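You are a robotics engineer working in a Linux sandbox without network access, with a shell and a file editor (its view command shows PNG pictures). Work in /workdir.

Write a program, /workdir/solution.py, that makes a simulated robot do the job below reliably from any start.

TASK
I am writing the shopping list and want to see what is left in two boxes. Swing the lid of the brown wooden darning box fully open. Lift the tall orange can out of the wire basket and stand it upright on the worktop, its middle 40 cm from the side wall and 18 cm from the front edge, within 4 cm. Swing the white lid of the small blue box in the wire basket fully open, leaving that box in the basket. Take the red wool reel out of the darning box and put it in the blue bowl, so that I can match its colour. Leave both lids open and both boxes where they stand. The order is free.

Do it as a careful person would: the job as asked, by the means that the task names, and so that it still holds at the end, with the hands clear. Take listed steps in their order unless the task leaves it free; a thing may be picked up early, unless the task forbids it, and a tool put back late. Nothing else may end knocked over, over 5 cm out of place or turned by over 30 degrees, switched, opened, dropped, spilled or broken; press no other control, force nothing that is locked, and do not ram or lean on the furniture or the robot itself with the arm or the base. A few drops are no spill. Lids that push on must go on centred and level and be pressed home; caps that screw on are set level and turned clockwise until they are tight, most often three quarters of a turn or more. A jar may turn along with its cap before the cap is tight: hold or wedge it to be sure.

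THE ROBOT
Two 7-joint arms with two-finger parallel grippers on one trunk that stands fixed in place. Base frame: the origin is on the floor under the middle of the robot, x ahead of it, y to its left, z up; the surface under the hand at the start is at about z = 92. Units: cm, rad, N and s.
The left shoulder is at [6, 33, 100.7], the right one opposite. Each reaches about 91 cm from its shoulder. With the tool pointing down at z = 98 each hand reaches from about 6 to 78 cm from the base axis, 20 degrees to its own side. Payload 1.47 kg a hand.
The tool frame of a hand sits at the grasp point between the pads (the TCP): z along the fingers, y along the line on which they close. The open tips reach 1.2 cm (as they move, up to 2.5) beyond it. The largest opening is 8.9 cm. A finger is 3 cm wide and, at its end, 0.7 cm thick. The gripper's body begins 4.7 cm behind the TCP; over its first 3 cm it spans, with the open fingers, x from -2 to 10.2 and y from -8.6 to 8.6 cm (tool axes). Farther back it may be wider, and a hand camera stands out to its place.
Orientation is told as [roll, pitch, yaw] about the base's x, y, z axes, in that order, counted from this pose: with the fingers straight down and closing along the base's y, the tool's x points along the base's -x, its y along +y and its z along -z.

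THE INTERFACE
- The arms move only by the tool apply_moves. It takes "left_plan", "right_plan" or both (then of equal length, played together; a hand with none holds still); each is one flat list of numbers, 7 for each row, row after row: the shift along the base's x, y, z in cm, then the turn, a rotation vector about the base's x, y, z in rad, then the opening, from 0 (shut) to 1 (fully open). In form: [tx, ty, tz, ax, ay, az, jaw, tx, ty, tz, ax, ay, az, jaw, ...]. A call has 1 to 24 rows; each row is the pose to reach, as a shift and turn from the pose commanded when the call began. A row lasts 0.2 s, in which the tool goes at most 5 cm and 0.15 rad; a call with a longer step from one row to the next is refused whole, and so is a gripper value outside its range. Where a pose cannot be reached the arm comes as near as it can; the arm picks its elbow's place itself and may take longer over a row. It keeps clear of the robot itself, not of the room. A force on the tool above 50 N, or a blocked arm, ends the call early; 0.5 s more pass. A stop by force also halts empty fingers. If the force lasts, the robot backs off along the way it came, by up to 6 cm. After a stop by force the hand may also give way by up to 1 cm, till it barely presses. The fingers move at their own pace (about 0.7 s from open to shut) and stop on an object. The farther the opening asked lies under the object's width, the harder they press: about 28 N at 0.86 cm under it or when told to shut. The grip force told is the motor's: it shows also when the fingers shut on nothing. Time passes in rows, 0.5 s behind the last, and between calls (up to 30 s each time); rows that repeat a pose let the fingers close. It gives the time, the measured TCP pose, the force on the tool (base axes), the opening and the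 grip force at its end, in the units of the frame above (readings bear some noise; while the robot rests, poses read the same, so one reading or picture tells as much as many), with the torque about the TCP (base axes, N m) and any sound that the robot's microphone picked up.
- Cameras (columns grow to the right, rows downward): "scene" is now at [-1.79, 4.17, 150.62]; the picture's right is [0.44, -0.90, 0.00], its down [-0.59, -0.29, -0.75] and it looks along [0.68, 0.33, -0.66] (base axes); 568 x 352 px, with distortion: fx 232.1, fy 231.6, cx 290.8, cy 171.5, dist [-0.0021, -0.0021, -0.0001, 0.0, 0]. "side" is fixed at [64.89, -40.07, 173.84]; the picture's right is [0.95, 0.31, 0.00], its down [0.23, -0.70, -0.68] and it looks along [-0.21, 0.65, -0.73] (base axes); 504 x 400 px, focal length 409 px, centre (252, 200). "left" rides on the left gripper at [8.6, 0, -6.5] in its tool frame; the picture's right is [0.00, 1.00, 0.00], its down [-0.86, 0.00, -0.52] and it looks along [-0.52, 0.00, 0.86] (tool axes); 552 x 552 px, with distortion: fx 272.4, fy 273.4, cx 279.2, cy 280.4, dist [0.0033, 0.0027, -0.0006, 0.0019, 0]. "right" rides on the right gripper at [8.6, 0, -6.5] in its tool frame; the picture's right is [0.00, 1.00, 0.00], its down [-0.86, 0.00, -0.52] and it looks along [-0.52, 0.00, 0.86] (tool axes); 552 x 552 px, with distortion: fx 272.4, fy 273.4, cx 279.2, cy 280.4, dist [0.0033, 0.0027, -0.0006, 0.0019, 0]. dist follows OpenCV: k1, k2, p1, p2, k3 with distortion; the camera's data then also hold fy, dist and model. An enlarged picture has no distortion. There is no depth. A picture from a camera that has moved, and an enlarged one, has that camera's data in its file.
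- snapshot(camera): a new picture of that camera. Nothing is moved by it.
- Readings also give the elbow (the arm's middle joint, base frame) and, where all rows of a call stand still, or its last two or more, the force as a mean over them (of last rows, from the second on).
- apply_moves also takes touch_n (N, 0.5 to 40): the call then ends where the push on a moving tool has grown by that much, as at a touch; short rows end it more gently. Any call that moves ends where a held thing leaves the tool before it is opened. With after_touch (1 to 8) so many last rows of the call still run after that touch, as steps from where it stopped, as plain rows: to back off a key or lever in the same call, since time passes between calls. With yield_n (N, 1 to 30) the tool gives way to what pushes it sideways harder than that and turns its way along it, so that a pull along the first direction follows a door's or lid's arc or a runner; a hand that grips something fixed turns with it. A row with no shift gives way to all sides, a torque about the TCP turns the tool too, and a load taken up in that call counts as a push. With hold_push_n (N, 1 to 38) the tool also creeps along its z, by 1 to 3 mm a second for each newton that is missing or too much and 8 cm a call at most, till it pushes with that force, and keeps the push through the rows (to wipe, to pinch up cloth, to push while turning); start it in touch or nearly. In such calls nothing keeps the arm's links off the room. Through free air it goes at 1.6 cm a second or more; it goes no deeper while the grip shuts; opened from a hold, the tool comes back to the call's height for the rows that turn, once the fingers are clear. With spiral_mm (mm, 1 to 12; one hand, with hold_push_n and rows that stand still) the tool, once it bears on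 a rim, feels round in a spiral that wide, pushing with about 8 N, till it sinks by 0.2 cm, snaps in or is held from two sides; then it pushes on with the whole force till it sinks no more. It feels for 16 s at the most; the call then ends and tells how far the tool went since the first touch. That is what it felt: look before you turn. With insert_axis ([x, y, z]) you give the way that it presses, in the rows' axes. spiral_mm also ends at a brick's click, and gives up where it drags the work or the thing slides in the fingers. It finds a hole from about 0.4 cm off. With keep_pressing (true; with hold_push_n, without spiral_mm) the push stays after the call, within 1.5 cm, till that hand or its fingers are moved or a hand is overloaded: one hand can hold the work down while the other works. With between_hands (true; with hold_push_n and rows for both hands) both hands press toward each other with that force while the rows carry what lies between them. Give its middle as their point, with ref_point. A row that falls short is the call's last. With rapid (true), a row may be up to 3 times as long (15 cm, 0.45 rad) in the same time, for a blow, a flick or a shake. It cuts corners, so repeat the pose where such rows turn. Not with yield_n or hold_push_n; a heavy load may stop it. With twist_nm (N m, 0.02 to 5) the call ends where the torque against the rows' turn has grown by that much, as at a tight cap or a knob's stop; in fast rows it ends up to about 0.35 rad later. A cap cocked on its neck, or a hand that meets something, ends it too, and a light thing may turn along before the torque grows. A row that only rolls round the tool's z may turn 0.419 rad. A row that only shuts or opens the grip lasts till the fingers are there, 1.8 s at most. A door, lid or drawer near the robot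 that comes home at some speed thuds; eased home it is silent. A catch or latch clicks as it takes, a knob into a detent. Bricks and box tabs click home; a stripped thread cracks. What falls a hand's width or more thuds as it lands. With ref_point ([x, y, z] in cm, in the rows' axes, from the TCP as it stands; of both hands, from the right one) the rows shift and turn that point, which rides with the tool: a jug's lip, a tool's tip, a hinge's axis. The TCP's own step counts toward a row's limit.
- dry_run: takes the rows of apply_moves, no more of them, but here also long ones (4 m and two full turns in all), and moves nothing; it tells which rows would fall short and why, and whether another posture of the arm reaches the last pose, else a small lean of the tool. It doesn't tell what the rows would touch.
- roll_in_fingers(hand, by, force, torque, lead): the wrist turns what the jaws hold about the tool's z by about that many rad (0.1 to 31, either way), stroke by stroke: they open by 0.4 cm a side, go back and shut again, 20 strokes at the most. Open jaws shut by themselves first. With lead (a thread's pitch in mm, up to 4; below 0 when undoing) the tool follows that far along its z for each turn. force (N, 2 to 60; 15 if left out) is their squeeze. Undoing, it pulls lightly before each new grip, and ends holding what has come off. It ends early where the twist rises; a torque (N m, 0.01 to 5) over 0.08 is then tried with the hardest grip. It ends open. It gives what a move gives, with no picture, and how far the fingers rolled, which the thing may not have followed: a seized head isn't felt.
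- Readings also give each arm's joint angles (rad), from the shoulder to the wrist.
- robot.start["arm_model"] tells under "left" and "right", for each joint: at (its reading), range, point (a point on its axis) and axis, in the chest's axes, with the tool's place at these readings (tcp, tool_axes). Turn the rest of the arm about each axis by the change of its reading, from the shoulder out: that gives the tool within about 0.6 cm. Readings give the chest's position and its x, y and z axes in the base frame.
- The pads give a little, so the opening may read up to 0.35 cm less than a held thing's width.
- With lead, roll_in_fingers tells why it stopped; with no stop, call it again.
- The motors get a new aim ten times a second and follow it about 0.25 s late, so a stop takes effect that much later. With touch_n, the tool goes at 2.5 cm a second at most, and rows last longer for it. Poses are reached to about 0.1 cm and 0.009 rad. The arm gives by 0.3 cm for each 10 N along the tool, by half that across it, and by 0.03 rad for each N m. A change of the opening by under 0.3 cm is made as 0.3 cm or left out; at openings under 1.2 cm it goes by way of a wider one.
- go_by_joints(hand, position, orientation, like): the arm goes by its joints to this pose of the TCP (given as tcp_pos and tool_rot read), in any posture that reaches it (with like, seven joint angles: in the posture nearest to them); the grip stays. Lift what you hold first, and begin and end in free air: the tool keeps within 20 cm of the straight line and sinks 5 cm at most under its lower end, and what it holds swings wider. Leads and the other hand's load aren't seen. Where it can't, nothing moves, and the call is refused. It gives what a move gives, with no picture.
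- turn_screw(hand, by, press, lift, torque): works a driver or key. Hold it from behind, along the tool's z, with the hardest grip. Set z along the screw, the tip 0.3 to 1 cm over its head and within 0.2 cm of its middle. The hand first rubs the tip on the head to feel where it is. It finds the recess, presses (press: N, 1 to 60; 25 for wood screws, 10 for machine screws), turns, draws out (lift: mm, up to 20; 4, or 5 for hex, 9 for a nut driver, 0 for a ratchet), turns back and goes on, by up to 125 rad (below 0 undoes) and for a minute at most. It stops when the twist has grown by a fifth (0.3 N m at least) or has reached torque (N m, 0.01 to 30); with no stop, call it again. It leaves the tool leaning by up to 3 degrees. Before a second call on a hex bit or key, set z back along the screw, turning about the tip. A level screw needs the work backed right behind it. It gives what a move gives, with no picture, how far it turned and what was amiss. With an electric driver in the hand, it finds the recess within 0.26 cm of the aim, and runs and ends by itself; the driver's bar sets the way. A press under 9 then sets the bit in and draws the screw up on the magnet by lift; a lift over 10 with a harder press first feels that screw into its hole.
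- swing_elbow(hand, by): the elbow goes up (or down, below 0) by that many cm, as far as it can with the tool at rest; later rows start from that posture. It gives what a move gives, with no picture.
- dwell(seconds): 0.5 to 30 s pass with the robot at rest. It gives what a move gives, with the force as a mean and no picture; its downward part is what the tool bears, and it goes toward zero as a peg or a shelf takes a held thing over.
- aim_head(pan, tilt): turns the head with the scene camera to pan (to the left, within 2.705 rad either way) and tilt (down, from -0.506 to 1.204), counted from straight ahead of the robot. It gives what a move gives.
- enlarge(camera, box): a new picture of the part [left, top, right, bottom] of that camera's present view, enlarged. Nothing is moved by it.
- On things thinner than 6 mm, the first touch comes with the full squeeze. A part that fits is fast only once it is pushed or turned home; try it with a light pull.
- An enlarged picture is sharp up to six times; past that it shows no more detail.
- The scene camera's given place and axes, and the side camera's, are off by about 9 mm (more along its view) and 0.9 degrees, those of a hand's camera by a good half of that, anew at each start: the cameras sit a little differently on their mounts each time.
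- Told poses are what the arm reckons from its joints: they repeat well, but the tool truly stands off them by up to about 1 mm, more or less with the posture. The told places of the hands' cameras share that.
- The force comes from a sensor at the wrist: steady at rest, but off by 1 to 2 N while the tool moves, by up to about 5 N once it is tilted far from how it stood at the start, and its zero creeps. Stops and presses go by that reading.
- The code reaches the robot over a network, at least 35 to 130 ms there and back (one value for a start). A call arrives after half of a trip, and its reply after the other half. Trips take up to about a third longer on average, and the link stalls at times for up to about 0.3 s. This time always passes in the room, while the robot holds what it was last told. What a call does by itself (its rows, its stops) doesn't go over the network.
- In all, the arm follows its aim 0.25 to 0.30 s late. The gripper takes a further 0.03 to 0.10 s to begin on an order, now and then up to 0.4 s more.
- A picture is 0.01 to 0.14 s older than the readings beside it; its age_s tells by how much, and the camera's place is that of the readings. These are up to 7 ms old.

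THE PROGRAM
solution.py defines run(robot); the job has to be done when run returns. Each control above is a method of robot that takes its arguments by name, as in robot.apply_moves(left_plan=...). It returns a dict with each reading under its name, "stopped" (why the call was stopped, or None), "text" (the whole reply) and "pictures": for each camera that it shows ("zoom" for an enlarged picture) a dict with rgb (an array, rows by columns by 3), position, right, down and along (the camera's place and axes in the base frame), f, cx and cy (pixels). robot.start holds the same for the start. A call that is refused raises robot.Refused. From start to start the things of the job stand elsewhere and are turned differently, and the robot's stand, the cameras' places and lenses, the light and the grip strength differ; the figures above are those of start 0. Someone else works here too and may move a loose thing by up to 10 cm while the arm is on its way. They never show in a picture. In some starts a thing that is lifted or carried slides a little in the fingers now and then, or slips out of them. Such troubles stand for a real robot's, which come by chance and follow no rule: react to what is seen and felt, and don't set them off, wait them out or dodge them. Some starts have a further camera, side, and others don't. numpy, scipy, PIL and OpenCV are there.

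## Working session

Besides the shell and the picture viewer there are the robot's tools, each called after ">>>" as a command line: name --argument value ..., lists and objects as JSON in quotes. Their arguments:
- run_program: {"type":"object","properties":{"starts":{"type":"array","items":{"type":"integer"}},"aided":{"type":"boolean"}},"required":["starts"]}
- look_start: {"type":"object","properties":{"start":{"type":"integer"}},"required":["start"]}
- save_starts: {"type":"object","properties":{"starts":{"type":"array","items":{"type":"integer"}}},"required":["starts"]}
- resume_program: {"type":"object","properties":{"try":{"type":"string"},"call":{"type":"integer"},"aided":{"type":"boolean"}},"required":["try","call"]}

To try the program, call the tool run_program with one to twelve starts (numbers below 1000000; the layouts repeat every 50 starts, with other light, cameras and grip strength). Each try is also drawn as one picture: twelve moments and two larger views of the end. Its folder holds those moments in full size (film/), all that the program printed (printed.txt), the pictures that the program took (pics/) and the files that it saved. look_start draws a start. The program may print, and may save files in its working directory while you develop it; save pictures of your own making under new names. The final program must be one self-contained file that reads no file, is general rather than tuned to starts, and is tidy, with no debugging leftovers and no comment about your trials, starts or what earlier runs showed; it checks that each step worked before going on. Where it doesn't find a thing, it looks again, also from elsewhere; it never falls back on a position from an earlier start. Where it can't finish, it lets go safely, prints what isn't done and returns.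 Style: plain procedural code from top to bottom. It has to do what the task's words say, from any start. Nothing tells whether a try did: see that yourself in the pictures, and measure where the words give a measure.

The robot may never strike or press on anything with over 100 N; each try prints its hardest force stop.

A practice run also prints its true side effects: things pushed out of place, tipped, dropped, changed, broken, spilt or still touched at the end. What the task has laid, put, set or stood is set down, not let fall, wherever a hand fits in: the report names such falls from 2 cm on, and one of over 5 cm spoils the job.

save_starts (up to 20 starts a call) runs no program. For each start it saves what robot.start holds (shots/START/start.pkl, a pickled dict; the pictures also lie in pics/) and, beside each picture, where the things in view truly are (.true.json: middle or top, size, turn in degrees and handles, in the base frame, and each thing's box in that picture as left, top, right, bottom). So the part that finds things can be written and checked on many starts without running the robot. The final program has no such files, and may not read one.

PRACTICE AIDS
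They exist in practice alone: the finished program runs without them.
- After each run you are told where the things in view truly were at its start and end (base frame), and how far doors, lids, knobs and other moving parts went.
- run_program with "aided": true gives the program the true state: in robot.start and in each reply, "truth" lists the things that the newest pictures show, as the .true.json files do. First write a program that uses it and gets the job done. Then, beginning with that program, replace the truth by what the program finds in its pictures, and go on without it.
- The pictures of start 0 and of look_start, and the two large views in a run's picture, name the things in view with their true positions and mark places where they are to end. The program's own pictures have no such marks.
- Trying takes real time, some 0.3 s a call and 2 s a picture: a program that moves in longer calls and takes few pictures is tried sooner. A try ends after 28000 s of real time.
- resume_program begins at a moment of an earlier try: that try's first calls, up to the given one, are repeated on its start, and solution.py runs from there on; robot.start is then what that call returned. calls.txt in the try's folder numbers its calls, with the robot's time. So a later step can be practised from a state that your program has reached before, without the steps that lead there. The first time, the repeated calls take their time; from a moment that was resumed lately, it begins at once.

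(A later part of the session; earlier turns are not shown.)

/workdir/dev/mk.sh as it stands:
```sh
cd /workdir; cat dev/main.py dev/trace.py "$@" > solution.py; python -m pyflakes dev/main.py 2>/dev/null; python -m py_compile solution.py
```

```bash
cd /workdir; sed -n 420,900p dev/main.py
```

```text
    yaw = 0.0 if near is None else near[2]
    guesses = []
    for angle in (0, rad(25), box['full']):
        spot = max(spots(near, 2.0), key=lambda spot: match(view, shape([*spot, yaw, angle]), 1.5))
        guesses += [(*other, yaw + turn, lid) for other in spots(spot, 1.0, 1.0)
                    for turn in rad([-24, -12, 0, 12, 24]) for lid in np.arange(0, box['full'] + 0.1, rad(12))]
    score, place = search(view, shape, np.array(guesses), [1, 1, 0.1, 0.15])
    if place[3] < rad(6):
        score, shut = refine(view, lambda x: shape([*x, 0]), place[:3], [1, 1, 0.1], (0.4, 0.12))
        place = np.r_[shut, 0]
    return score, place, 0.33


def find_bowl(view, near):
    guesses = np.insert(spots(near, 2.0), 2, 0, axis=1)
    score, place = search(view, lambda place: [(to_base(BOWL, place), 'pale blue')], guesses, [1, 1, 0.3])
    return score, place, 0.25


def in_basket(scene, spot, margin=0.0):
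    return bool((np.abs(to_thing(at(spot, 0), scene['blue box'])[:2]) < BASKET_REACH + margin).all())


def ground(scene, spot):
    return BASKET_FLOOR if 'blue box' in scene and in_basket(scene, spot) else WORKTOP


def find_can(view, scene, near):
    """The can, standing upright, by its orange body. Close by, its button tells the distance better."""
    floor = WORKTOP if near is None else ground(scene, near)

    def shape(spot):
        return [(CAN_BUTTON + at(spot, floor), 'dark'), (CAN_BODY + at(spot, floor), 'orange')]

    score, spot = search(view, lambda spot: shape(spot)[1:], spots(near, 1.5), [1, 1], (1.0, 0.4))
    if near is None:
        return score, spot, 0.25
    return score, search(view, shape, spots(spot, 0.5, 1.5), [1, 1], (0.4, 0.12))[1], 0.4


def find_goal(view):
    """The can's place, measured from the worktop's front edge and from its dark joint with the side wall."""
    best = (0.0, None)
    for yaw in rad(np.arange(-14, 15, 2)):
        def light(xs, ys):
            points = to_base(grid(xs, ys, [WORKTOP]), (*view['eye'][:2], yaw))
            return sample(view['light'], project(view, points)).reshape(len(xs), len(ys))

        xs = np.arange(-42, -8, 0.25)
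        strip = light(xs, np.arange(-11, 11, 0.5))
        step = np.nan_to_num(np.tanh((strip[4:] - strip[:-4]) / 0.3)).mean(1)
        strong = np.flatnonzero(step >= min(0.7 * step.max(), step.max()))
        strong = strong[strong > strong[-1] - 6]
        front = xs[2:-2][strong].mean()
        ys = np.arange(0, 45, 0.25)
        strip = light(np.arange(front + 3, front + 27, 0.5), ys)
        valley = np.median(np.nan_to_num(np.minimum(strip[:, :-12], strip[:, 12:]) - strip[:, 6:-6]), 0)
        score = max(step.max(), 0) * max(valley.max(), 0)
        if score > best[0]:
            spot = (front + FROM_FRONT, ys[6:-6][valley.argmax()] - FROM_WALL, 0)
            best = (score, to_base(spot, (*view['eye'][:2], yaw))[:2])
    return *best, 0.12


def find(view, scene, name, near=None):
    """How surely the view shows the thing (from 1 on it does), and its place."""
    if name in BOXES:
        score, place, needed = find_box(view, BOXES[name], near)
    elif name == 'bowl':
        score, place, needed = find_bowl(view, near)
    elif name == 'can':
        score, place, needed = find_can(view, scene, near)
    else:
        score, place, needed = find_goal(view)
    return score / needed, place


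def seek(robot, scene, name):
    """Looks for a thing from one lookout after the other."""
    rise(robot)
    for lookout in LOOKOUTS:
        travel(robot, lookout, LOOK_DOWN)
        sure, place = find(look(robot), scene, name)
        if sure >= 1:
            scene[name] = place
            return
    raise Trouble(f'the {name} is not to be seen')


def where(robot, scene, name):
    if name not in scene:
        seek(robot, scene, name)
    return scene[name]


def can_yaw(scene, spot):
    """The way the hand points at the can: between its neighbours, or across the arm where it is close."""
    return scene['blue box'][2] + rad(45) if in_basket(scene, spot) else rad(58)


def viewpoint(scene, name):
    place = scene[name]
    if name == 'darning box':
        return to_base((-3, 0, 121), place), pitched(place[2], rad(59))
    if name == 'blue box':
        return to_base((-6.3, -2, 114.5), place), pitched(place[2], rad(50))
    if name == 'bowl':
        return at(place, 112) + (-4, 3, 0), pitched(rad(45), rad(65))
    yaw = can_yaw(scene, place)
    return at(place, 114) - 14.5 * heading(yaw), pitched(yaw, rad(30))


def inspect(robot, scene, name):
    """Measures a thing afresh from close by, following it if it has been moved; gives the view."""
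    for _ in range(4):
        expected = where(robot, scene, name)
        place, turn = viewpoint(scene, name)
        if apart(place, pose()[0]) > 16:
            rise(robot)
            travel(robot, at(place, max(place[2], 122)) - 3 * heading(0), turn)
        travel(robot, place, turn)
        grip(robot, WIDE)
        view = look(robot)
        sure, scene[name] = find(view, scene, name, expected)
        if sure < 1:
            del scene[name]
        elif apart(scene[name], expected) < 2.5:
            return view
    raise Trouble(f'the {name} cannot be measured')


def survey(robot):
    """Puts the right arm aside, calibrates the left hand's camera and finds the things roughly."""
    NOW.update(robot.start, asked=None)
    grip(robot, WIDE)
    move(robot, [(np.array([32.0, -25.0, 128.0]), FINGERS_DOWN)], step=4, hand='right')
    pictures = [snapshot(robot)]
    for lookout in LOOKOUTS[:2]:
        travel(robot, lookout, LOOK_DOWN)
        pictures.append(snapshot(robot))
    NOW['offset'] = calibrate(pictures)
    worktop_colour = np.median(pictures[1]['rgb'][170:400, 150:400].reshape(-1, 3), 0)
    NOW['gains'] = (worktop_colour.mean() / worktop_colour).astype('f4')
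    left, middle = develop(pictures[1]), develop(pictures[2])
    scene = {}
    for name, view in (('darning box', middle), ('bowl', middle), ('blue box', left), ('can', left), ('goal', left)):
        sure, place = find(view, scene, name)
        if sure >= 1:
            scene[name] = place
    return scene


# ---------------------------------------------------------------- the lids

FORK = 4.2  # the opening with which the fingers straddle a lid's edge


def fork_pose(box, place, pitch, angle, reach, above):
    """The pose with the lower fingertip at reach from the hinge and above the lid's underside."""
    turn = about_z(place[2]) @ aim((np.cos(pitch), 0, -np.sin(pitch)), (0, -1, 0))
    tip = to_base(about_y(angle) @ (-reach, box['finger_y'], above) + box['hinge'], place)
    return tip - turn[:, 2] * tip_reach(FORK) - turn[:, 1] * FORK / 2, turn


def swing_lid(robot, box, place):
    """Puts a fingertip under the lid's edge and leads it round the hinge to its stop."""
    length, first, last = box['length'], max(place[3], 0), box['full'] + box['overrun']
    for pitch in rad([50, 43, 36, 30]):
        farthest, turn = fork_pose(box, place, pitch, last, length - 1.6, -0.2)
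        if posture(farthest + (1.5, 0, 1.5), turn) is not None:
            break

    def inset(angle):
        return np.interp(angle, rad([10, 25]), [0.65, 1.6])

    before, turn = fork_pose(box, place, pitch, first, length + 1.3, -1.5)
    travel(robot, before + 7.5 * UP - heading(place[2]), turn)
    grip(robot, FORK)
    go(robot, [(before, turn)], step=2.5)
    go(robot, [fork_pose(box, place, pitch, first, length - inset(first), -1.5)], step=1.0)
    move(robot, [fork_pose(box, place, pitch, angle, length - inset(angle),
                           -0.2 - max(0, np.tan(pitch - angle)) * inset(angle))
                 for angle in np.linspace(min(first + rad(3), last), last, 22)], step=1.5)
    here, turn = pose()
    go(robot, [(here - 3 * turn[:, 2], turn), (here - 9 * turn[:, 2] + UP, turn)], step=2.0)


def open_lid(robot, scene, name):
    box = BOXES[name]
    for swings in range(4):
        inspect(robot, scene, name)
        if scene[name][3] > box['full'] - rad(4):
            return
        if swings < 3:
            swing_lid(robot, box, scene[name])
    raise Trouble('the lid does not stay fully open')


def open_darning_box(robot, scene):
    open_lid(robot, scene, 'darning box')


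def open_blue_box(robot, scene):
    where(robot, scene, 'blue box')
    if 'can' in scene and in_basket(scene, scene['can']):
        raise Trouble('the can is in the way of the lid')
    open_lid(robot, scene, 'blue box')


# ---------------------------------------------------------------- the reel
# A reel is told by the middle of its top face.

def find_reels(view, guesses, floor, needed):
    def shape(spot):
        return [(ring(REEL_RADIUS, floor + REEL_HEIGHT, 16) + at(spot, 0), 'card')]

    scores, reels = np.array([match(view, shape(spot), 0.4) for spot in guesses]), []
    while scores.max() > 0.7 * needed:
        score, spot = refine(view, shape, guesses[scores.argmax()], [1, 1], (0.3, 0.12))
        scores[scores.argmax()] = -1
        if score > needed and all(apart(spot, reel) > 4 for reel in reels):
            reels.append(at(spot, floor + REEL_HEIGHT))
            scores[apart(guesses, spot) < 4] = -1
    return np.array(reels).reshape(-1, 3)


def in_darning_box(scene, points):
    return (np.abs(to_thing(points, scene['darning box'])[..., :2]) < DARNING_INSIDE).all(-1)


def reels_in_box(view, scene):
    x, y = DARNING_INSIDE - 2.2
    guesses = to_base(grid(np.arange(-x, x + 0.1, 0.6), np.arange(-y, y + 0.1, 0.6), [0]), scene['darning box'])
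    return find_reels(view, guesses[:, :2], DARNING_FLOOR, 0.2)


def redness(view, reel, neighbours):
    """How red the wool is that shows under the reel's top face; -1 where too little of it does."""
    wool = np.vstack([ring(WOOL_RADIUS, z, 72) for z in np.arange(-1.25, -0.3, 0.1)])
    toward = (view['eye'] - reel)[:2] / apart(view['eye'], reel)
    wool = wool[wool[:, :2] @ toward > 0.6 * WOOL_RADIUS] + reel
    rays = view['eye'] - wool
    over_tops = wool + rays * (reel[2] - wool[:, 2:]) / rays[:, 2:]
    wool = wool[apart(over_tops[:, None], np.vstack([reel, *neighbours])).min(1) > REEL_RADIUS + 0.2]
    colours = sample(cv2.GaussianBlur(view['rgb'], (0, 0), 1), project(view, wool)) if len(wool) else wool
    colours = colours[np.isfinite(colours).all(1)]
    if len(colours) < 20:
        return -1.0
    r, g, b = np.log(np.median(colours, 0) + 0.3)
    return r - g - abs(g - b) / 2


def choose_reel(robot, scene, not_red):
    """The reddest reel in the darning box. Wool shows only at a slant, so it looks from both ends."""
    view = inspect(robot, scene, 'darning box')
    place = scene['darning box']
    reels = reels_in_box(look_closer(robot, view, to_base(BOXES['darning box']['body'], place)), scene)
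    reds = np.full(len(reels), -1.0)
    for side in (1, -1):
        travel(robot, to_base((-3, 0, 107), place), about_z(place[2]) @ aim((0.1, -0.1 * side, -1), (0.3, side, 0)))
        view = look_closer(robot, look(robot), to_base(grid((-7, 7), (0, -11.5 * side), (93.3,)), place))
        seen = reels_in_box(view, scene)
        reels = np.array([min([*seen[apart(seen, reel) < 0.8], reel], key=lambda _: 0) for reel in reels])
        for i, reel in enumerate(reels):
            if side * to_thing(reel, place)[1] < 0.5:
                reds[i] = max(reds[i], redness(view, reel, reels))
    for i in np.argsort(-reds):
        if all(apart(reels[i], other) > 2 for other in not_red):
            return reels[i]
    raise Trouble('no red reel is to be seen in the darning box')


def grasp_clearances(scene, reel, neighbours):
    """Ways to take a reel from above (turn, fingertips' middle), and the room that each leaves."""
    place, box = scene['darning box'], BOXES['darning box']
    ways = grid(rad(np.arange(-100, 101, 5)), rad([0, -3, 3, -6, 6]), (0, -0.4, 0.4))
    turns = (Rotation.from_euler('ZX', ways[:, :2] + (place[2], np.pi))).as_matrix()
    tips = reel - REEL_BITE * UP + turns[:, :, 0] * ways[:, 2:]

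    def hand(points):
        return np.einsum('wij,pj->wpi', turns, points) + tips[:, None]

    knuckles = to_thing(hand(KNUCKLES), place)
    outside = (np.abs(knuckles[..., :2]) - DARNING_INSIDE).max(-1)
    from_wall = -outside if in_darning_box(scene, reel) else outside - DARNING_WALL
    room = np.maximum(from_wall, knuckles[..., 2] - DARNING_RIM).min(1)
    body = (to_thing(hand(HAND_BODY), place) - box['hinge']) @ about_y(place[3])
    room = np.minimum(room, np.maximum(-body[..., 2] - 0.8, np.abs(body[..., 1]) - 12.6).min(1))
    fingers = hand(FINGERTIPS)
    round_things = [(other, REEL_RADIUS) for other in neighbours] + [(at(scene['bowl'], BOWL_RIM), BOWL_RADIUS)]
    for top, radius in round_things:
        gaps = np.where(fingers[..., 2] > top[2] + 0.1, np.inf, apart(fingers, top) - radius)
        room = np.minimum(room, gaps.min(1))
    return turns, tips, np.minimum(room, 0.8) - 0.1 * np.abs(ways[:, 1]) - 0.02 * np.abs(ways[:, 2])


def plan_grasp(scene, reel, neighbours):
    """The roomiest grasp that the arm can reach: its room, TCP and turn."""
    turns, tips, rooms = grasp_clearances(scene, reel, neighbours)
    for i in np.argsort(-rooms)[:40]:
        tcp = tips[i] - turns[i][:, 2] * tip_reach(REEL_OPENING)
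        if posture(tcp, turns[i]) is not None:
            return rooms[i], tcp, turns[i]
    raise Trouble('the reel is out of reach')


def roomier_spot(scene, reel, neighbours):
    """Where the reel, slid a little along the floor, would leave the fingers most room."""
    best = (-np.inf, reel)
    for spot in np.insert(spots(reel, 0.2, 2.6), 2, reel[2], axis=1):
        free = all(apart(spot, other) > 2 * REEL_RADIUS - 0.03 for other in neighbours)
        if free and in_darning_box(scene, spot + ring(REEL_RADIUS, 0)).all():
            room = grasp_clearances(scene, spot, neighbours)[2].max() - 0.01 * apart(spot, reel)
            best = max(best, (room, spot), key=lambda choice: choice[0])
    return best[1]


def slide_reel(robot, reel, spot, turn):
    """Presses the shut fingertips on the reel and draws it along the floor."""
    way, upright = spot - reel, aim(-UP, turn[:, 0])
    start = reel + 0.5 * way / np.linalg.norm(way) + (tip_reach(0) + 0.3) * UP
    go(robot, [(start + 7 * UP, upright)])
    grip(robot, 0)
    go(robot, [(start, upright)], step=2)
    NOW.update(robot.apply_moves(left_plan=[0.0] * 49, hold_push_n=4))
    x, y = way[:2] * (1 + 0.4 / np.linalg.norm(way))
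    plan = [float(value) for part in [*np.linspace(0.1, 1, 10), 1, 1] for value in (x * part, y * part, 0, 0, 0, 0, 0)]
    NOW.update(robot.apply_moves(left_plan=plan, hold_push_n=4))
    shift(robot, 7 * UP)


def measure_reel(robot, scene, reel):
    """Looks at a reel from close above; gives it and its neighbours, or None if it is not there."""
    place = scene['darning box']
    yaw = place[2] + np.copysign(rad(50), to_thing(reel, place)[1])
    travel(robot, at(reel, 106) - 4.7 * heading(yaw), pitched(yaw, rad(65)))
    grip(robot, WIDE)
    view = look(robot)
    if in_darning_box(scene, reel):
        def shape(x):
            return box_bodies(BOXES['darning box'], [*x, *place[2:]])

        score, middle = refine(view, shape, place[:2], [1, 1], (0.4, 0.12))
        if score < 0.2:
            return None
        scene['darning box'] = np.r_[middle, place[2:]]
        reels = reels_in_box(view, scene)
    else:
        reels = find_reels(view, spots(reel, 0.6, 4), reel[2] - REEL_HEIGHT, 0.2)
    if not len(reels) or apart(reels, reel).min() > 2.4:
        return None
    i = apart(reels, reel).argmin()
    return reels[i], np.delete(reels, i, 0)


def take_reel(robot, scene, reel):
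    """Grips the reel, sliding it to a roomier spot first if need be; gives it in the tool frame."""
    for slides in range(4):
        seen = measure_reel(robot, scene, reel)
        if seen is None:
            return None
        reel, neighbours = seen
        room, tcp, turn = plan_grasp(scene, reel, neighbours)
        if room > 0.1 or slides == 3 or not in_darning_box(scene, reel):
            break
        spot = roomier_spot(scene, reel, neighbours)
        if apart(spot, reel) < 0.1:
            break
        slide_reel(robot, reel, spot, plan_grasp(scene, spot, neighbours)[2])
        reel = (reel + spot) / 2
    if room < -0.3:
        raise Trouble('there is no room for the fingers round the reel')
    go(robot, [(tcp - 7 * turn[:, 2], turn)])
    grip(robot, REEL_OPENING)
    go(robot, [(tcp - 2 * turn[:, 2], turn)], step=2)
    move(robot, [(tcp, turn)], step=0.4, touch_n=4)
    if pose()[0][2] < tcp[2] + 0.6:
        grip(robot, 2 * REEL_RADIUS - 1.2)
    if holding():
        return (reel - pose()[0]) @ turn
    grip(robot, REEL_OPENING)
    shift(robot, -8 * turn[:, 2], step=2)
    return None


def carry_reel(robot, held, top, turn, step=3.0):
    """Brings the held reel's top to a place and tells whether it is still in the fingers."""
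    arrived = move(robot, [(top - turn @ held, turn)], step)
    if holding() and not arrived:
        raise Trouble(NOW['stopped'] or 'the arm cannot reach the place')
    return holding()


def put_reel_down(robot, held, top, turn):
    if carry_reel(robot, held, top + 1.3 * UP, turn, step=2):
        set_down(robot, 1.8, REEL_OPENING + 0.3)


def reel_to_bowl(robot, scene, held, not_red):
    """Lifts the gripped reel and sets it in the bowl; one that turns out not to be red goes back."""
    here, turn = pose()
    reel, place = here + turn @ held, scene['darning box']
    over_box, over_bowl = DARNING_RIM + 1 + REEL_HEIGHT, BOWL_RIM + 1.2 + REEL_HEIGHT
    lifted = reel - 3 * turn[:, 2]
    if not all(carry_reel(robot, held, top, turn, step=1.5) for top in (lifted, at(lifted, over_box))):
        return
    if -1 < redness(look(robot), at(lifted, over_box), []) < 0.4:
        not_red.append(reel)
        if carry_reel(robot, held, lifted, turn):
            put_reel_down(robot, held, reel, turn)
        return
    side = np.sign(to_thing(at(scene['bowl'], 0), place)[1])
    way_out = [to_base((-1.5, 8 * side, over_box), place)] if in_darning_box(scene, reel) else []
    if not all(carry_reel(robot, held, top, turn) for top in [*way_out, to_base((-2, 21 * side, over_box), place)]):
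        return
    turn = about_z(place[2] + side * rad(60) - np.arctan2(turn[1, 0], turn[0, 0])) @ turn
    for offset, height in (((-8, 2 * side, 0), over_box), ((0, 0, 0), over_bowl)):
        for _ in range(3):
            expected = scene['bowl']
            if not carry_reel(robot, held, at(expected, height) + about_z(place[2]) @ offset, turn):
                return
            sure, found = find(look(robot), scene, 'bowl', expected)
            if sure >= 1:
                scene['bowl'] = found
                if apart(found, expected) < 2:
                    break
            else:
                height += 5
        else:
            raise Trouble('the bowl is not where it was')
    if carry_reel(robot, held, at(scene['bowl'], over_bowl), turn):
        put_reel_down(robot, held, at(scene['bowl'], BOWL_FLOOR + REEL_HEIGHT), turn)


def reel_is_in_bowl(robot, scene):
    view = inspect(robot, scene, 'bowl')
    return any(apart(reel, scene['bowl']) < 3.8
               for reel in find_reels(view, spots(scene['bowl'], 0.6, 3.1), BOWL_FLOOR, 0.3))


def find_stray_reel(robot, scene, near):
    """A reel on the worktop round the place where the hand lost one, or None."""
    rise(robot, 118)
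    travel(robot, at(near, 118) - 8 * heading(0), LOOK_DOWN)
    guesses = spots(near, 0.7, 18)
    guesses = guesses[~in_darning_box(scene, np.insert(guesses, 2, 0, axis=1))]
    reels = find_reels(look(robot), guesses, WORKTOP, 0.35)
    return min(reels, key=lambda reel: apart(reel, near), default=None)


def move_red_reel(robot, scene):
    where(robot, scene, 'bowl')
    if where(robot, scene, 'darning box')[3] < rad(90):
        raise Trouble('the darning box is not open')
    not_red, stray = [], None
    for _ in range(6):
        held = take_reel(robot, scene, choose_reel(robot, scene, not_red) if stray is None else stray)
        if held is not None:
            reel_to_bowl(robot, scene, held, not_red)
        let_go_at = pose()[0]
        grip(robot, REEL_OPENING + 0.3)
        rise(robot, 107)
        if held is not None and reel_is_in_bowl(robot, scene):
            return
        stray = find_stray_reel(robot, scene, let_go_at)
    raise Trouble('the reel does not get into the bowl')


# ---------------------------------------------------------------- the can
# A hold is the height of the grip above the can's foot, and the pitch at which the can is upright.

def measure_hold(robot):
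    """The hold as the can's button shows it, or None if that is not to be made out."""
    view, (tcp, turn) = look(robot), pose()

    def shape(x):
        upright = turn @ about_y(np.pi / 2 + x[1])
        return [((CAN_BUTTON - x[0] * UP) @ upright.T + tcp + turn @ (0, x[2], 0.2), 'dark')]

    guesses = grid(CAN_GRIP + np.arange(-0.9, 6, 0.3), CAN_PITCH + rad(np.arange(-16, 17, 2)), [0])
```

```bash
cd /workdir; sed -n 900,1010p dev/main.py; cat runs/016_start4/trace.txt
```

```text
    guesses = grid(CAN_GRIP + np.arange(-0.9, 6, 0.3), CAN_PITCH + rad(np.arange(-16, 17, 2)), [0])
    score, x = search(view, shape, guesses, [1, 0.15, 0.5], (0.2, 0.1))
    return x[:2] if score > 0.45 else None


def take_can(robot, scene):
    """Closes the fingers on the can from the side; False if it has been moved or the grip has missed."""
    expected = scene['can']
    yaw = can_yaw(scene, expected)
    turn, height = pitched(yaw, CAN_PITCH), ground(scene, expected) + CAN_GRIP
    go(robot, [(at(expected, height + 0.5) - 7.5 * heading(yaw), turn)])
    sure, spot = find(look(robot), scene, 'can', expected)
    if sure < 1 or apart(spot, expected) > 1.5:
        return False
    go(robot, [(at(expected, height) - 0.2 * heading(yaw), turn)], step=1.5)
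    grip(robot, 0)
    return abs(NOW['left_opening'] - 2 * CAN_RADIUS) < 0.5


def can_route(scene):
    """Short steps for the can's foot: over the basket's rim, then low along the worktop to the goal."""
    start, goal, box = scene['can'], scene['goal'], scene['blue box']
    corners = [at(start, 0)]
    if in_basket(scene, start, CAN_RADIUS):
        corners.append(to_base((to_thing(corners[0], box)[0], -BASKET_REACH[1] - CAN_RADIUS - 1.2, 0), box))
    if corners[-1][0] > goal[0] + 5:
        corners.append(np.array([goal[0], corners[-1][1], 0]))
    corners.append(at(goal, 0))

    def height(spot):
        near_bowl = 'bowl' in scene and apart(spot, scene['bowl']) < BOWL_RADIUS + CAN_RADIUS + 1
        return BASKET_RIM + 1.2 if near_bowl or in_basket(scene, spot, CAN_RADIUS + 1) else WORKTOP + 1.5

    route = [at(start, ground(scene, start))]
    for one, other in zip(corners, corners[1:]):
        length = 2.0 if in_basket(scene, one) else 3.0
        for spot in np.linspace(one, other, int(apart(one, other) / length) + 2)[1:]:
            level = max(height(route[-1]), height(spot))
            if level != route[-1][2]:
                route.append(at(route[-1], level))
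            route.append(at(spot, level))
    return route[1:]


def carry_can(robot, scene):
    """Carries the can along its route, watching it in the fingers; it stops where the can has slipped far."""
    hold, route = np.array([CAN_GRIP, CAN_PITCH]), can_route(scene)
    yaws = np.linspace(can_yaw(scene, scene['can']), can_yaw(scene, scene['goal']), len(route))

    def bring(foot, yaw):
        scene['can'] = foot[:2]
        return move(robot, [(foot + hold[0] * UP - 0.2 * heading(yaw), pitched(yaw, hold[1]))], step=1.5)

    for foot, yaw in zip(route, yaws):
        if not bring(foot, yaw):
            return
        seen = measure_hold(robot) if holding() else None
        if seen is None or seen[0] > hold[0] + 2.2:
            return
        if seen[0] > hold[0] + 0.5 or abs(seen[1] - hold[1]) > rad(3):
            shift(robot, max(seen[0] - hold[0], 0.3) * UP, step=1.5)
            hold = seen
            bring(foot, yaw)


def stand_can(robot, scene):
    where(robot, scene, 'goal')
    where(robot, scene, 'blue box')
    for tries in range(6):
        inspect(robot, scene, 'can')
        if apart(scene['can'], scene['goal']) < 2.0:
            return
        if tries == 5:
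            break
        if take_can(robot, scene):
            carry_can(robot, scene)
        if holding():
            set_down(robot, 7, 6.0)
        grip(robot, 7.5)
        shift(robot, -8 * pose()[1][:, 2], step=2)
    raise Trouble('the can does not get to its place')


# ---------------------------------------------------------------- the job

def run(robot):
    steps = [('the darning box is not fully open', open_darning_box),
             ('the red reel is not in the bowl', move_red_reel),
             ('the orange can is not at its place', stand_can),
             ('the blue box is not fully open', open_blue_box),
             ('the darning box is not fully open', open_darning_box)]
    try:
        scene = survey(robot)
    except (Trouble, robot.Refused) as why:
        print('Not done: all of the job:', why)
        return
    undone = {}
    for lack, step in steps:
        try:
            step(robot, scene)
            undone.pop(lack, None)
        except (Trouble, robot.Refused) as why:
            undone[lack] = why
            withdraw(robot)
    rise(robot, 126)
    for lack, why in undone.items():
        print(f'Not done: {lack}: {why}')
    if not undone:
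        print('Done.')
3.8 move [32.0, -25.0, 128.0] -> True  F [-0.2, -0.2, 0.0] w 8.88  
7.0 travel (44 42 130) err 0.07 q [-0.3 -0.5  0.   1.7  0.2  1.4 -0.3] elbow [ -3.  30. 129.] 
8.9 travel (44 16 130) err 0.06 q [ 0.6 -0.4  0.   1.6 -0.3  1.4  0.6] elbow [  1.  36. 130.] 
8.9 calibrate  -> [0.2, 0.21, 0.68, 0.0, 0.0, -0.0] 
8.9 find darning box -> (1.49 [51.98, 0.34, -0.0, 0.0]) (1.3s)
8.9 find bowl -> (2.90 [65.93, 20.17, 0.02]) 
8.9 find blue box -> (1.98 [71.58, 51.04, 0.02, 0.42]) (1.6s)
8.9 find can -> (2.11 [79.73, 44.4]) 
8.9 find goal -> (3.25 [44.57, 29.93]) 
14.6 travel [45.98, 0.35, 122.0] err 0.16 q [ 0.8 -0.1  0.1  1.6 -0.4  1.3  0.9] elbow [  7.  32. 130.] 
16.4 move [48.98, 0.35, 121.0] -> True  F [0.1, 0.1, -0.1] w 8.88  
16.4 travel [48.98, 0.35, 121.0] err 0.14 q [ 0.8 -0.1  0.   1.6 -0.4  1.2  0.9] elbow [  8.  30. 130.] 
16.4 find darning box -> (1.78 [52.16, 0.33, -0.0, 0.0]) 
19.1 travel [41.65, 3.33, 108.36] err 0.05 q [ 0.9 -0.4  0.   2.3 -0.7  0.9 -0.3] elbow [  2.  38. 130.] 
22.1 move [42.65, 3.33, 100.86] -> True  F [-0.3, 0.6, 0.0] w 4.21  
23.1 move [44.6, 3.33, 100.86] -> True  F [-0.4, 0.7, -0.5] w 4.21  
28.1 move [63.94, 3.32, 115.93] -> True  F [-1.8, 0.5, 0.3] w 4.24  
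29.9 move [58.06, 3.37, 123.83] -> True  F [0.2, 0.7, -0.3] w 4.21  
32.5 travel [49.16, 0.33, 121.0] err 0.05 q [ 0.8 -0.1  0.   1.6 -0.4  1.2  0.9] elbow [  8.  30. 130.] 
34.1 find darning box -> (1.59 [52.31, 0.35, -0.01, 1.83]) 
35.5 move [49.31, 0.37, 121.0] -> True  F [0.0, 0.5, -0.2] w 8.88  
35.5 travel [49.31, 0.37, 121.0] err 0.06 q [ 0.8 -0.1  0.   1.6 -0.4  1.2  0.9] elbow [  9.  30. 130.] 
35.5 find darning box -> (1.57 [52.28, 0.34, -0.0, 1.83]) 
35.5 find_reels  -> [[48.64, -8.26, 94.1], [55.24, -8.3, 94.1], [48.82, 8.57, 94.1], [55.39, 8.55, 94.1], [55.37, -2.47, 94.1], [48.96, -2.68, 94.1], [55.32, 2.71, 94.1], [49.01, 2.74, 94.1]] 
38.3 travel [49.28, 0.35, 107.0] err 0.05 q [ 0.7  0.1 -0.1  1.7  0.   1.2  1.9] elbow [ 13.  28. 129.] 
38.3 find_reels  -> [[55.3, -8.35, 94.1], [48.71, -8.31, 94.1], [49.03, -2.74, 94.1], [55.44, -2.54, 94.1], [49.08, 2.65, 94.1], [55.37, 2.57, 94.1]] 
38.3 redness [48.71, -8.31, 94.1] -> 1.33 
38.3 redness [55.3, -8.35, 94.1] -> 0.43 
38.3 redness [55.44, -2.54, 94.1] -> 0.31 
38.3 redness [49.03, -2.74, 94.1] -> 0.42 
42.1 travel [49.28, 0.35, 107.0] err 0.04 q [ 0.7  0.2  0.   1.5 -0.1  1.4 -0.5] elbow [ 15.  26. 128.] 
42.1 find_reels  -> [[55.39, 8.52, 94.1], [48.85, 8.55, 94.1], [55.32, 2.72, 94.1], [49.02, 2.75, 94.1], [55.35, -2.38, 94.1], [48.99, -2.57, 94.1]] 
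42.1 redness [48.85, 8.55, 94.1] -> 0.03 
42.1 redness [55.39, 8.52, 94.1] -> -0.62 
42.1 redness [55.32, 2.72, 94.1] -> -0.24 
42.1 redness [49.02, 2.75, 94.1] -> 0.10 
42.1 choose_reel  -> [48.71, -8.31, 94.1] (1.1s)
43.9 travel [45.7, -4.7, 106.0] err 0.04 q [ 0.7 -0.1  0.1  2.   0.1  0.8 -0.2] elbow [  8.  31. 130.] 
43.9 find_reels  -> [[48.69, -8.3, 94.1], [55.28, -8.37, 94.1], [49.05, 2.73, 94.1], [55.36, 2.64, 94.1], [55.44, -2.44, 94.1], [49.0, -2.64, 94.1], [55.51, 8.42, 94.1], [48.72, 8.48, 94.1]] 
43.9 plan_grasp [48.69, -8.3, 94.1] -> (-0.52 [48.92, -8.31, 95.16] [-0.1, 0.0, -0.99]) 
43.9 roomier_spot [48.69, -8.3, 94.1] -> [50.49, -7.3, 94.1] (1.3s)
43.9 plan_grasp [50.49, -7.3, 94.1] -> (0.33 [50.41, -6.85, 95.16] [-0.08, -0.07, -0.99]) 
47.1 move [49.12, -8.06, 103.83] -> True  F [0.0, -0.1, -0.2] w 8.88  
50.3 move [49.12, -8.06, 96.83] -> True  F [-0.5, -0.2, 0.2] w 0.0  
56.4 move [51.27, -6.92, 103.59] -> True  F [-0.1, 0.1, -0.5] w 0.0  
58.2 travel [46.58, -4.19, 106.0] err 0.06 q [ 0.7 -0.1  0.   2.   0.1  0.8 -0.2] elbow [  8.  31. 130.] 
60.0 find_reels  -> [[55.35, -8.34, 94.1], [50.49, -7.43, 94.1], [55.48, -2.42, 94.1], [55.41, 2.66, 94.1], [49.05, -2.64, 94.1], [49.04, 2.72, 94.1], [48.74, 8.51, 94.1], [55.59, 8.54, 94.1]] 
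60.0 plan_grasp [50.49, -7.43, 94.1] -> (0.16 [50.41, -6.98, 95.16] [-0.08, -0.07, -0.99]) 
61.7 move [50.97, -6.51, 102.13] -> True  F [-0.3, -0.2, -0.4] w 8.88  
64.3 move [50.57, -6.85, 97.15] -> True  F [-0.2, -0.1, 0.2] w 5.48  
66.1 move [50.41, -6.98, 95.16] -> True  F [-0.1, -0.3, -0.1] w 5.48  
67.5 take_reel  -> [0.35, 0.14, 1.11] (1.8s)
68.5 move [50.72, -6.8, 98.17] -> True  F [-0.3, 0.3, -0.7] w 4.89  
69.9 move [50.72, -6.8, 102.69] -> True  F [0.2, -0.5, -0.3] w 4.89  
69.9 redness [50.74, -7.24, 101.6] -> 0.73 
71.7 move [50.78, 8.65, 102.69] -> True  F [0.1, -0.5, -0.3] w 4.89  
73.3 move [50.33, 21.65, 102.69] -> True  F [-0.4, -0.2, -0.4] w 4.83  
76.9 move [57.54, 22.03, 102.69] -> True  F [-0.2, 0.2, -0.3] w 4.75  
76.9 find bowl -> (1.73 [65.93, 20.3, 0.0]) 
78.4 move [65.54, 20.13, 99.89] -> True  F [-0.1, 0.0, -0.5] w 4.75  
78.4 find bowl -> (1.66 [66.05, 20.21, -0.02]) 
79.4 move [65.65, 20.04, 99.89] -> True  F [-0.3, 0.0, -0.4] w 4.75  
80.4 move [65.65, 20.04, 96.49] -> True  F [0.0, 0.0, 0.5] w 4.75  
82.0 move [65.62, 20.03, 94.69] -> False stopped in row 5 (left hand): the force on the tool changed by as much F [-0.2, -0.2, 0.3] w 4.75  
84.9 move [65.68, 20.05, 107.0] -> True  F [0.0, 0.1, -0.1] w 5.83  
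86.3 travel [62.05, 23.21, 112.0] err 0.04 q [ 0.3  0.1 -0.   1.5 -0.4  1.3  1.2] elbow [ 15.  30. 129.] 
87.9 find bowl -> (2.42 [65.97, 20.25, -0.02]) 
87.9 find_reels  -> [[66.06, 20.22, 94.1]] 
89.9 travel [69.65, 33.98, 114.0] err 0.02 q [ 0.3  0.1 -0.1  1.7 -1.1  0.9  1.6] elbow [ 15.  31. 129.] 
89.9 find can -> (1.56 [79.71, 44.25]) 
91.7 move [74.49, 38.86, 106.7] -> True  F [-0.4, 0.3, -1.1] w 8.88  
91.7 find can -> (1.50 [79.8, 44.29]) 
93.5 move [79.57, 44.11, 106.2] -> True  F [-0.4, 0.5, -0.8] w 8.88  
95.1 take_can  -> True 
96.5 move [79.57, 44.11, 111.6] -> True  F [-0.4, 0.4, -2.8] w 4.43  
96.5 measure_hold  -> [13.69, 0.36] 
97.7 move [79.6, 42.3, 111.6] -> True  F [-0.4, 0.5, -2.4] w 4.43  
97.7 measure_hold  -> [13.65, 0.36] 
98.8 move [79.63, 40.5, 111.6] -> True  F [-0.1, 0.4, -2.3] w 4.43  
98.8 measure_hold  -> [13.66, 0.36] 
100.0 move [79.66, 38.69, 111.6] -> True  F [-0.4, 0.3, -2.3] w 4.43  
100.0 measure_hold  -> [13.66, 0.36] 
101.2 move [79.7, 36.88, 111.6] -> True  F [-0.4, 0.5, -2.4] w 4.43  
101.2 measure_hold  -> [13.67, 0.36] 
102.3 move [79.73, 35.08, 111.6] -> True  F [-0.6, 0.4, -2.5] w 4.43  
102.3 measure_hold  -> [13.66, 0.36] 
103.7 move [79.73, 35.08, 107.3] -> True  F [-0.3, 0.2, -2.3] w 4.43  
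103.7 measure_hold  -> [13.67, 0.35] 
104.8 move [76.79, 35.07, 107.3] -> True  F [-0.1, 0.4, -2.4] w 4.43  
104.8 measure_hold  -> [13.64, 0.35] 
106.2 move [73.85, 35.07, 107.3] -> True  F [-0.3, 0.4, -2.1] w 4.43  
106.2 measure_hold  -> [13.68, 0.35] 
107.3 move [70.91, 35.07, 107.3] -> True  F [-0.1, 0.5, -2.5] w 4.43  
107.3 measure_hold  -> [13.69, 0.36] 
108.5 move [67.97, 35.07, 107.3] -> True  F [-0.3, 0.2, -2.7] w 4.43  
108.5 measure_hold  -> [13.68, 0.36] 
109.8 move [67.97, 35.07, 111.6] -> True  F [-0.6, 0.3, -2.3] w 4.43  
109.8 measure_hold  -> [13.65, 0.35] 
111.0 move [65.03, 35.07, 111.6] -> True  F [-0.5, 0.5, -2.5] w 4.43  
111.0 measure_hold  -> [13.68, 0.36] 
112.2 move [62.1, 35.07, 111.6] -> True  F [0.0, 0.3, -2.5] w 4.43  
112.2 measure_hold  -> [13.64, 0.36] 
113.5 move [59.16, 35.07, 111.6] -> True  F [-0.3, 0.8, -2.6] w 4.43  
113.5 measure_hold  -> [13.61, 0.36] 
114.8 move [56.22, 35.07, 111.6] -> True  F [-0.4, -0.4, -2.2] w 4.43  
114.8 measure_hold  -> [13.66, 0.37] 
116.0 move [53.28, 35.06, 111.6] -> True  F [-0.2, 0.3, -2.5] w 4.43  
116.0 measure_hold  -> [13.68, 0.35] 
117.1 move [50.34, 35.06, 111.6] -> True  F [-0.8, 0.3, -2.7] w 4.43  
117.1 measure_hold  -> [13.66, 0.36] 
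118.5 move [50.34, 35.06, 107.3] -> True  F [-0.3, 0.5, -2.0] w 4.43  
118.5 measure_hold  -> [13.69, 0.36] 
119.7 move [47.4, 35.06, 107.3] -> True  F [-0.2, 0.2, -2.3] w 4.43  
119.7 measure_hold  -> [13.68, 0.36] 
120.9 move [44.46, 35.06, 107.3] -> True  F [-0.3, 0.5, -2.1] w 4.43  
120.9 measure_hold  -> [13.69, 0.35] 
122.0 move [44.47, 32.41, 107.3] -> True  F [-0.7, 0.7, -2.2] w 4.43  
122.0 measure_hold  -> [13.71, 0.36] 
123.2 move [44.47, 29.76, 107.3] -> True  F [0.0, 0.4, -2.3] w 4.43  
123.2 measure_hold  -> [13.63, 0.36] 
125.5 move [44.47, 29.73, 100.31] -> False stopped in row 8 (left hand): the force on the tool changed by as much F [-0.2, 0.5, -0.8] w 4.43  
129.8 move [40.5, 23.46, 108.5] -> True  F [-0.5, 0.3, -0.7] w 7.56  
131.8 move [36.89, 17.64, 114.0] -> True  F [-0.1, 0.2, -0.6] w 7.56  
131.8 travel [36.89, 17.64, 114.0] err 0.18 q [ 0.6 -0.3  0.4  2.1 -0.8  1.8  2. ] elbow [  1.  34. 130.] 
134.0 find can -> (1.58 [44.49, 29.93]) 
135.6 move [36.92, 17.68, 123.0] -> True  F [-0.2, 0.6, -0.8] w 8.83  
139.1 travel [62.32, 48.94, 122.0] err 0.07 q [-0.2 -0.1 -0.1  1.7  0.3  0.9 -0.4] elbow [  9.  34. 130.] 
140.2 move [65.32, 48.94, 114.5] -> True  F [0.0, 0.5, -0.1] w 8.83  
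140.2 travel [65.32, 48.94, 114.5] err 0.10 q [-0.2 -0.  -0.1  1.8  0.3  0.7 -0.5] elbow [ 11.  34. 130.] 
140.2 find blue box -> (2.30 [71.34, 51.01, 0.02, 0.46]) 
143.7 travel [64.87, 50.9, 111.45] err 0.05 q [-0.2  0.  -0.1  1.9  0.4  0.6 -2.1] elbow [ 11.  35. 130.] 
146.7 move [65.87, 50.92, 103.95] -> True  F [-0.1, 0.8, -0.1] w 4.16  
147.8 move [68.47, 50.96, 102.67] -> True  F [0.1, 0.5, -0.2] w 4.16  
152.8 move [79.36, 51.14, 107.66] -> True  F [-0.2, 0.7, -0.1] w 4.16  
154.8 move [73.48, 51.12, 115.54] -> True  F [-0.2, 0.8, 0.0] w 4.16  
157.3 travel [65.07, 48.91, 114.5] err 0.07 q [-0.2 -0.  -0.1  1.8  0.3  0.7 -0.5] elbow [ 10.  34. 130.] 
158.9 find blue box -> (2.20 [71.7, 51.06, 0.0, 1.93]) 
160.9 move [65.06, 48.89, 123.0] -> True  F [-0.3, 0.2, -0.4] w 8.88  
163.3 travel [46.27, 0.22, 122.0] err 0.06 q [ 0.8 -0.1  0.   1.6 -0.4  1.3  0.9] elbow [  7.  31. 130.] 
164.3 move [49.27, 0.22, 121.0] -> True  F [-0.1, 0.3, -0.1] w 8.88  
164.3 travel [49.27, 0.22, 121.0] err 0.07 q [ 0.8 -0.1  0.   1.6 -0.4  1.2  0.9] elbow [  9.  30. 130.] 
164.3 find darning box -> (1.55 [52.3, 0.4, -0.0, 1.83]) 
165.8 move [49.3, 0.19, 126.0] -> True  F [0.2, 0.4, -0.3] w 8.88  
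```

```bash
cd /workdir; sh dev/mk.sh; cp solution.py dev/sol_v1.py
```

```text
(no output)
```

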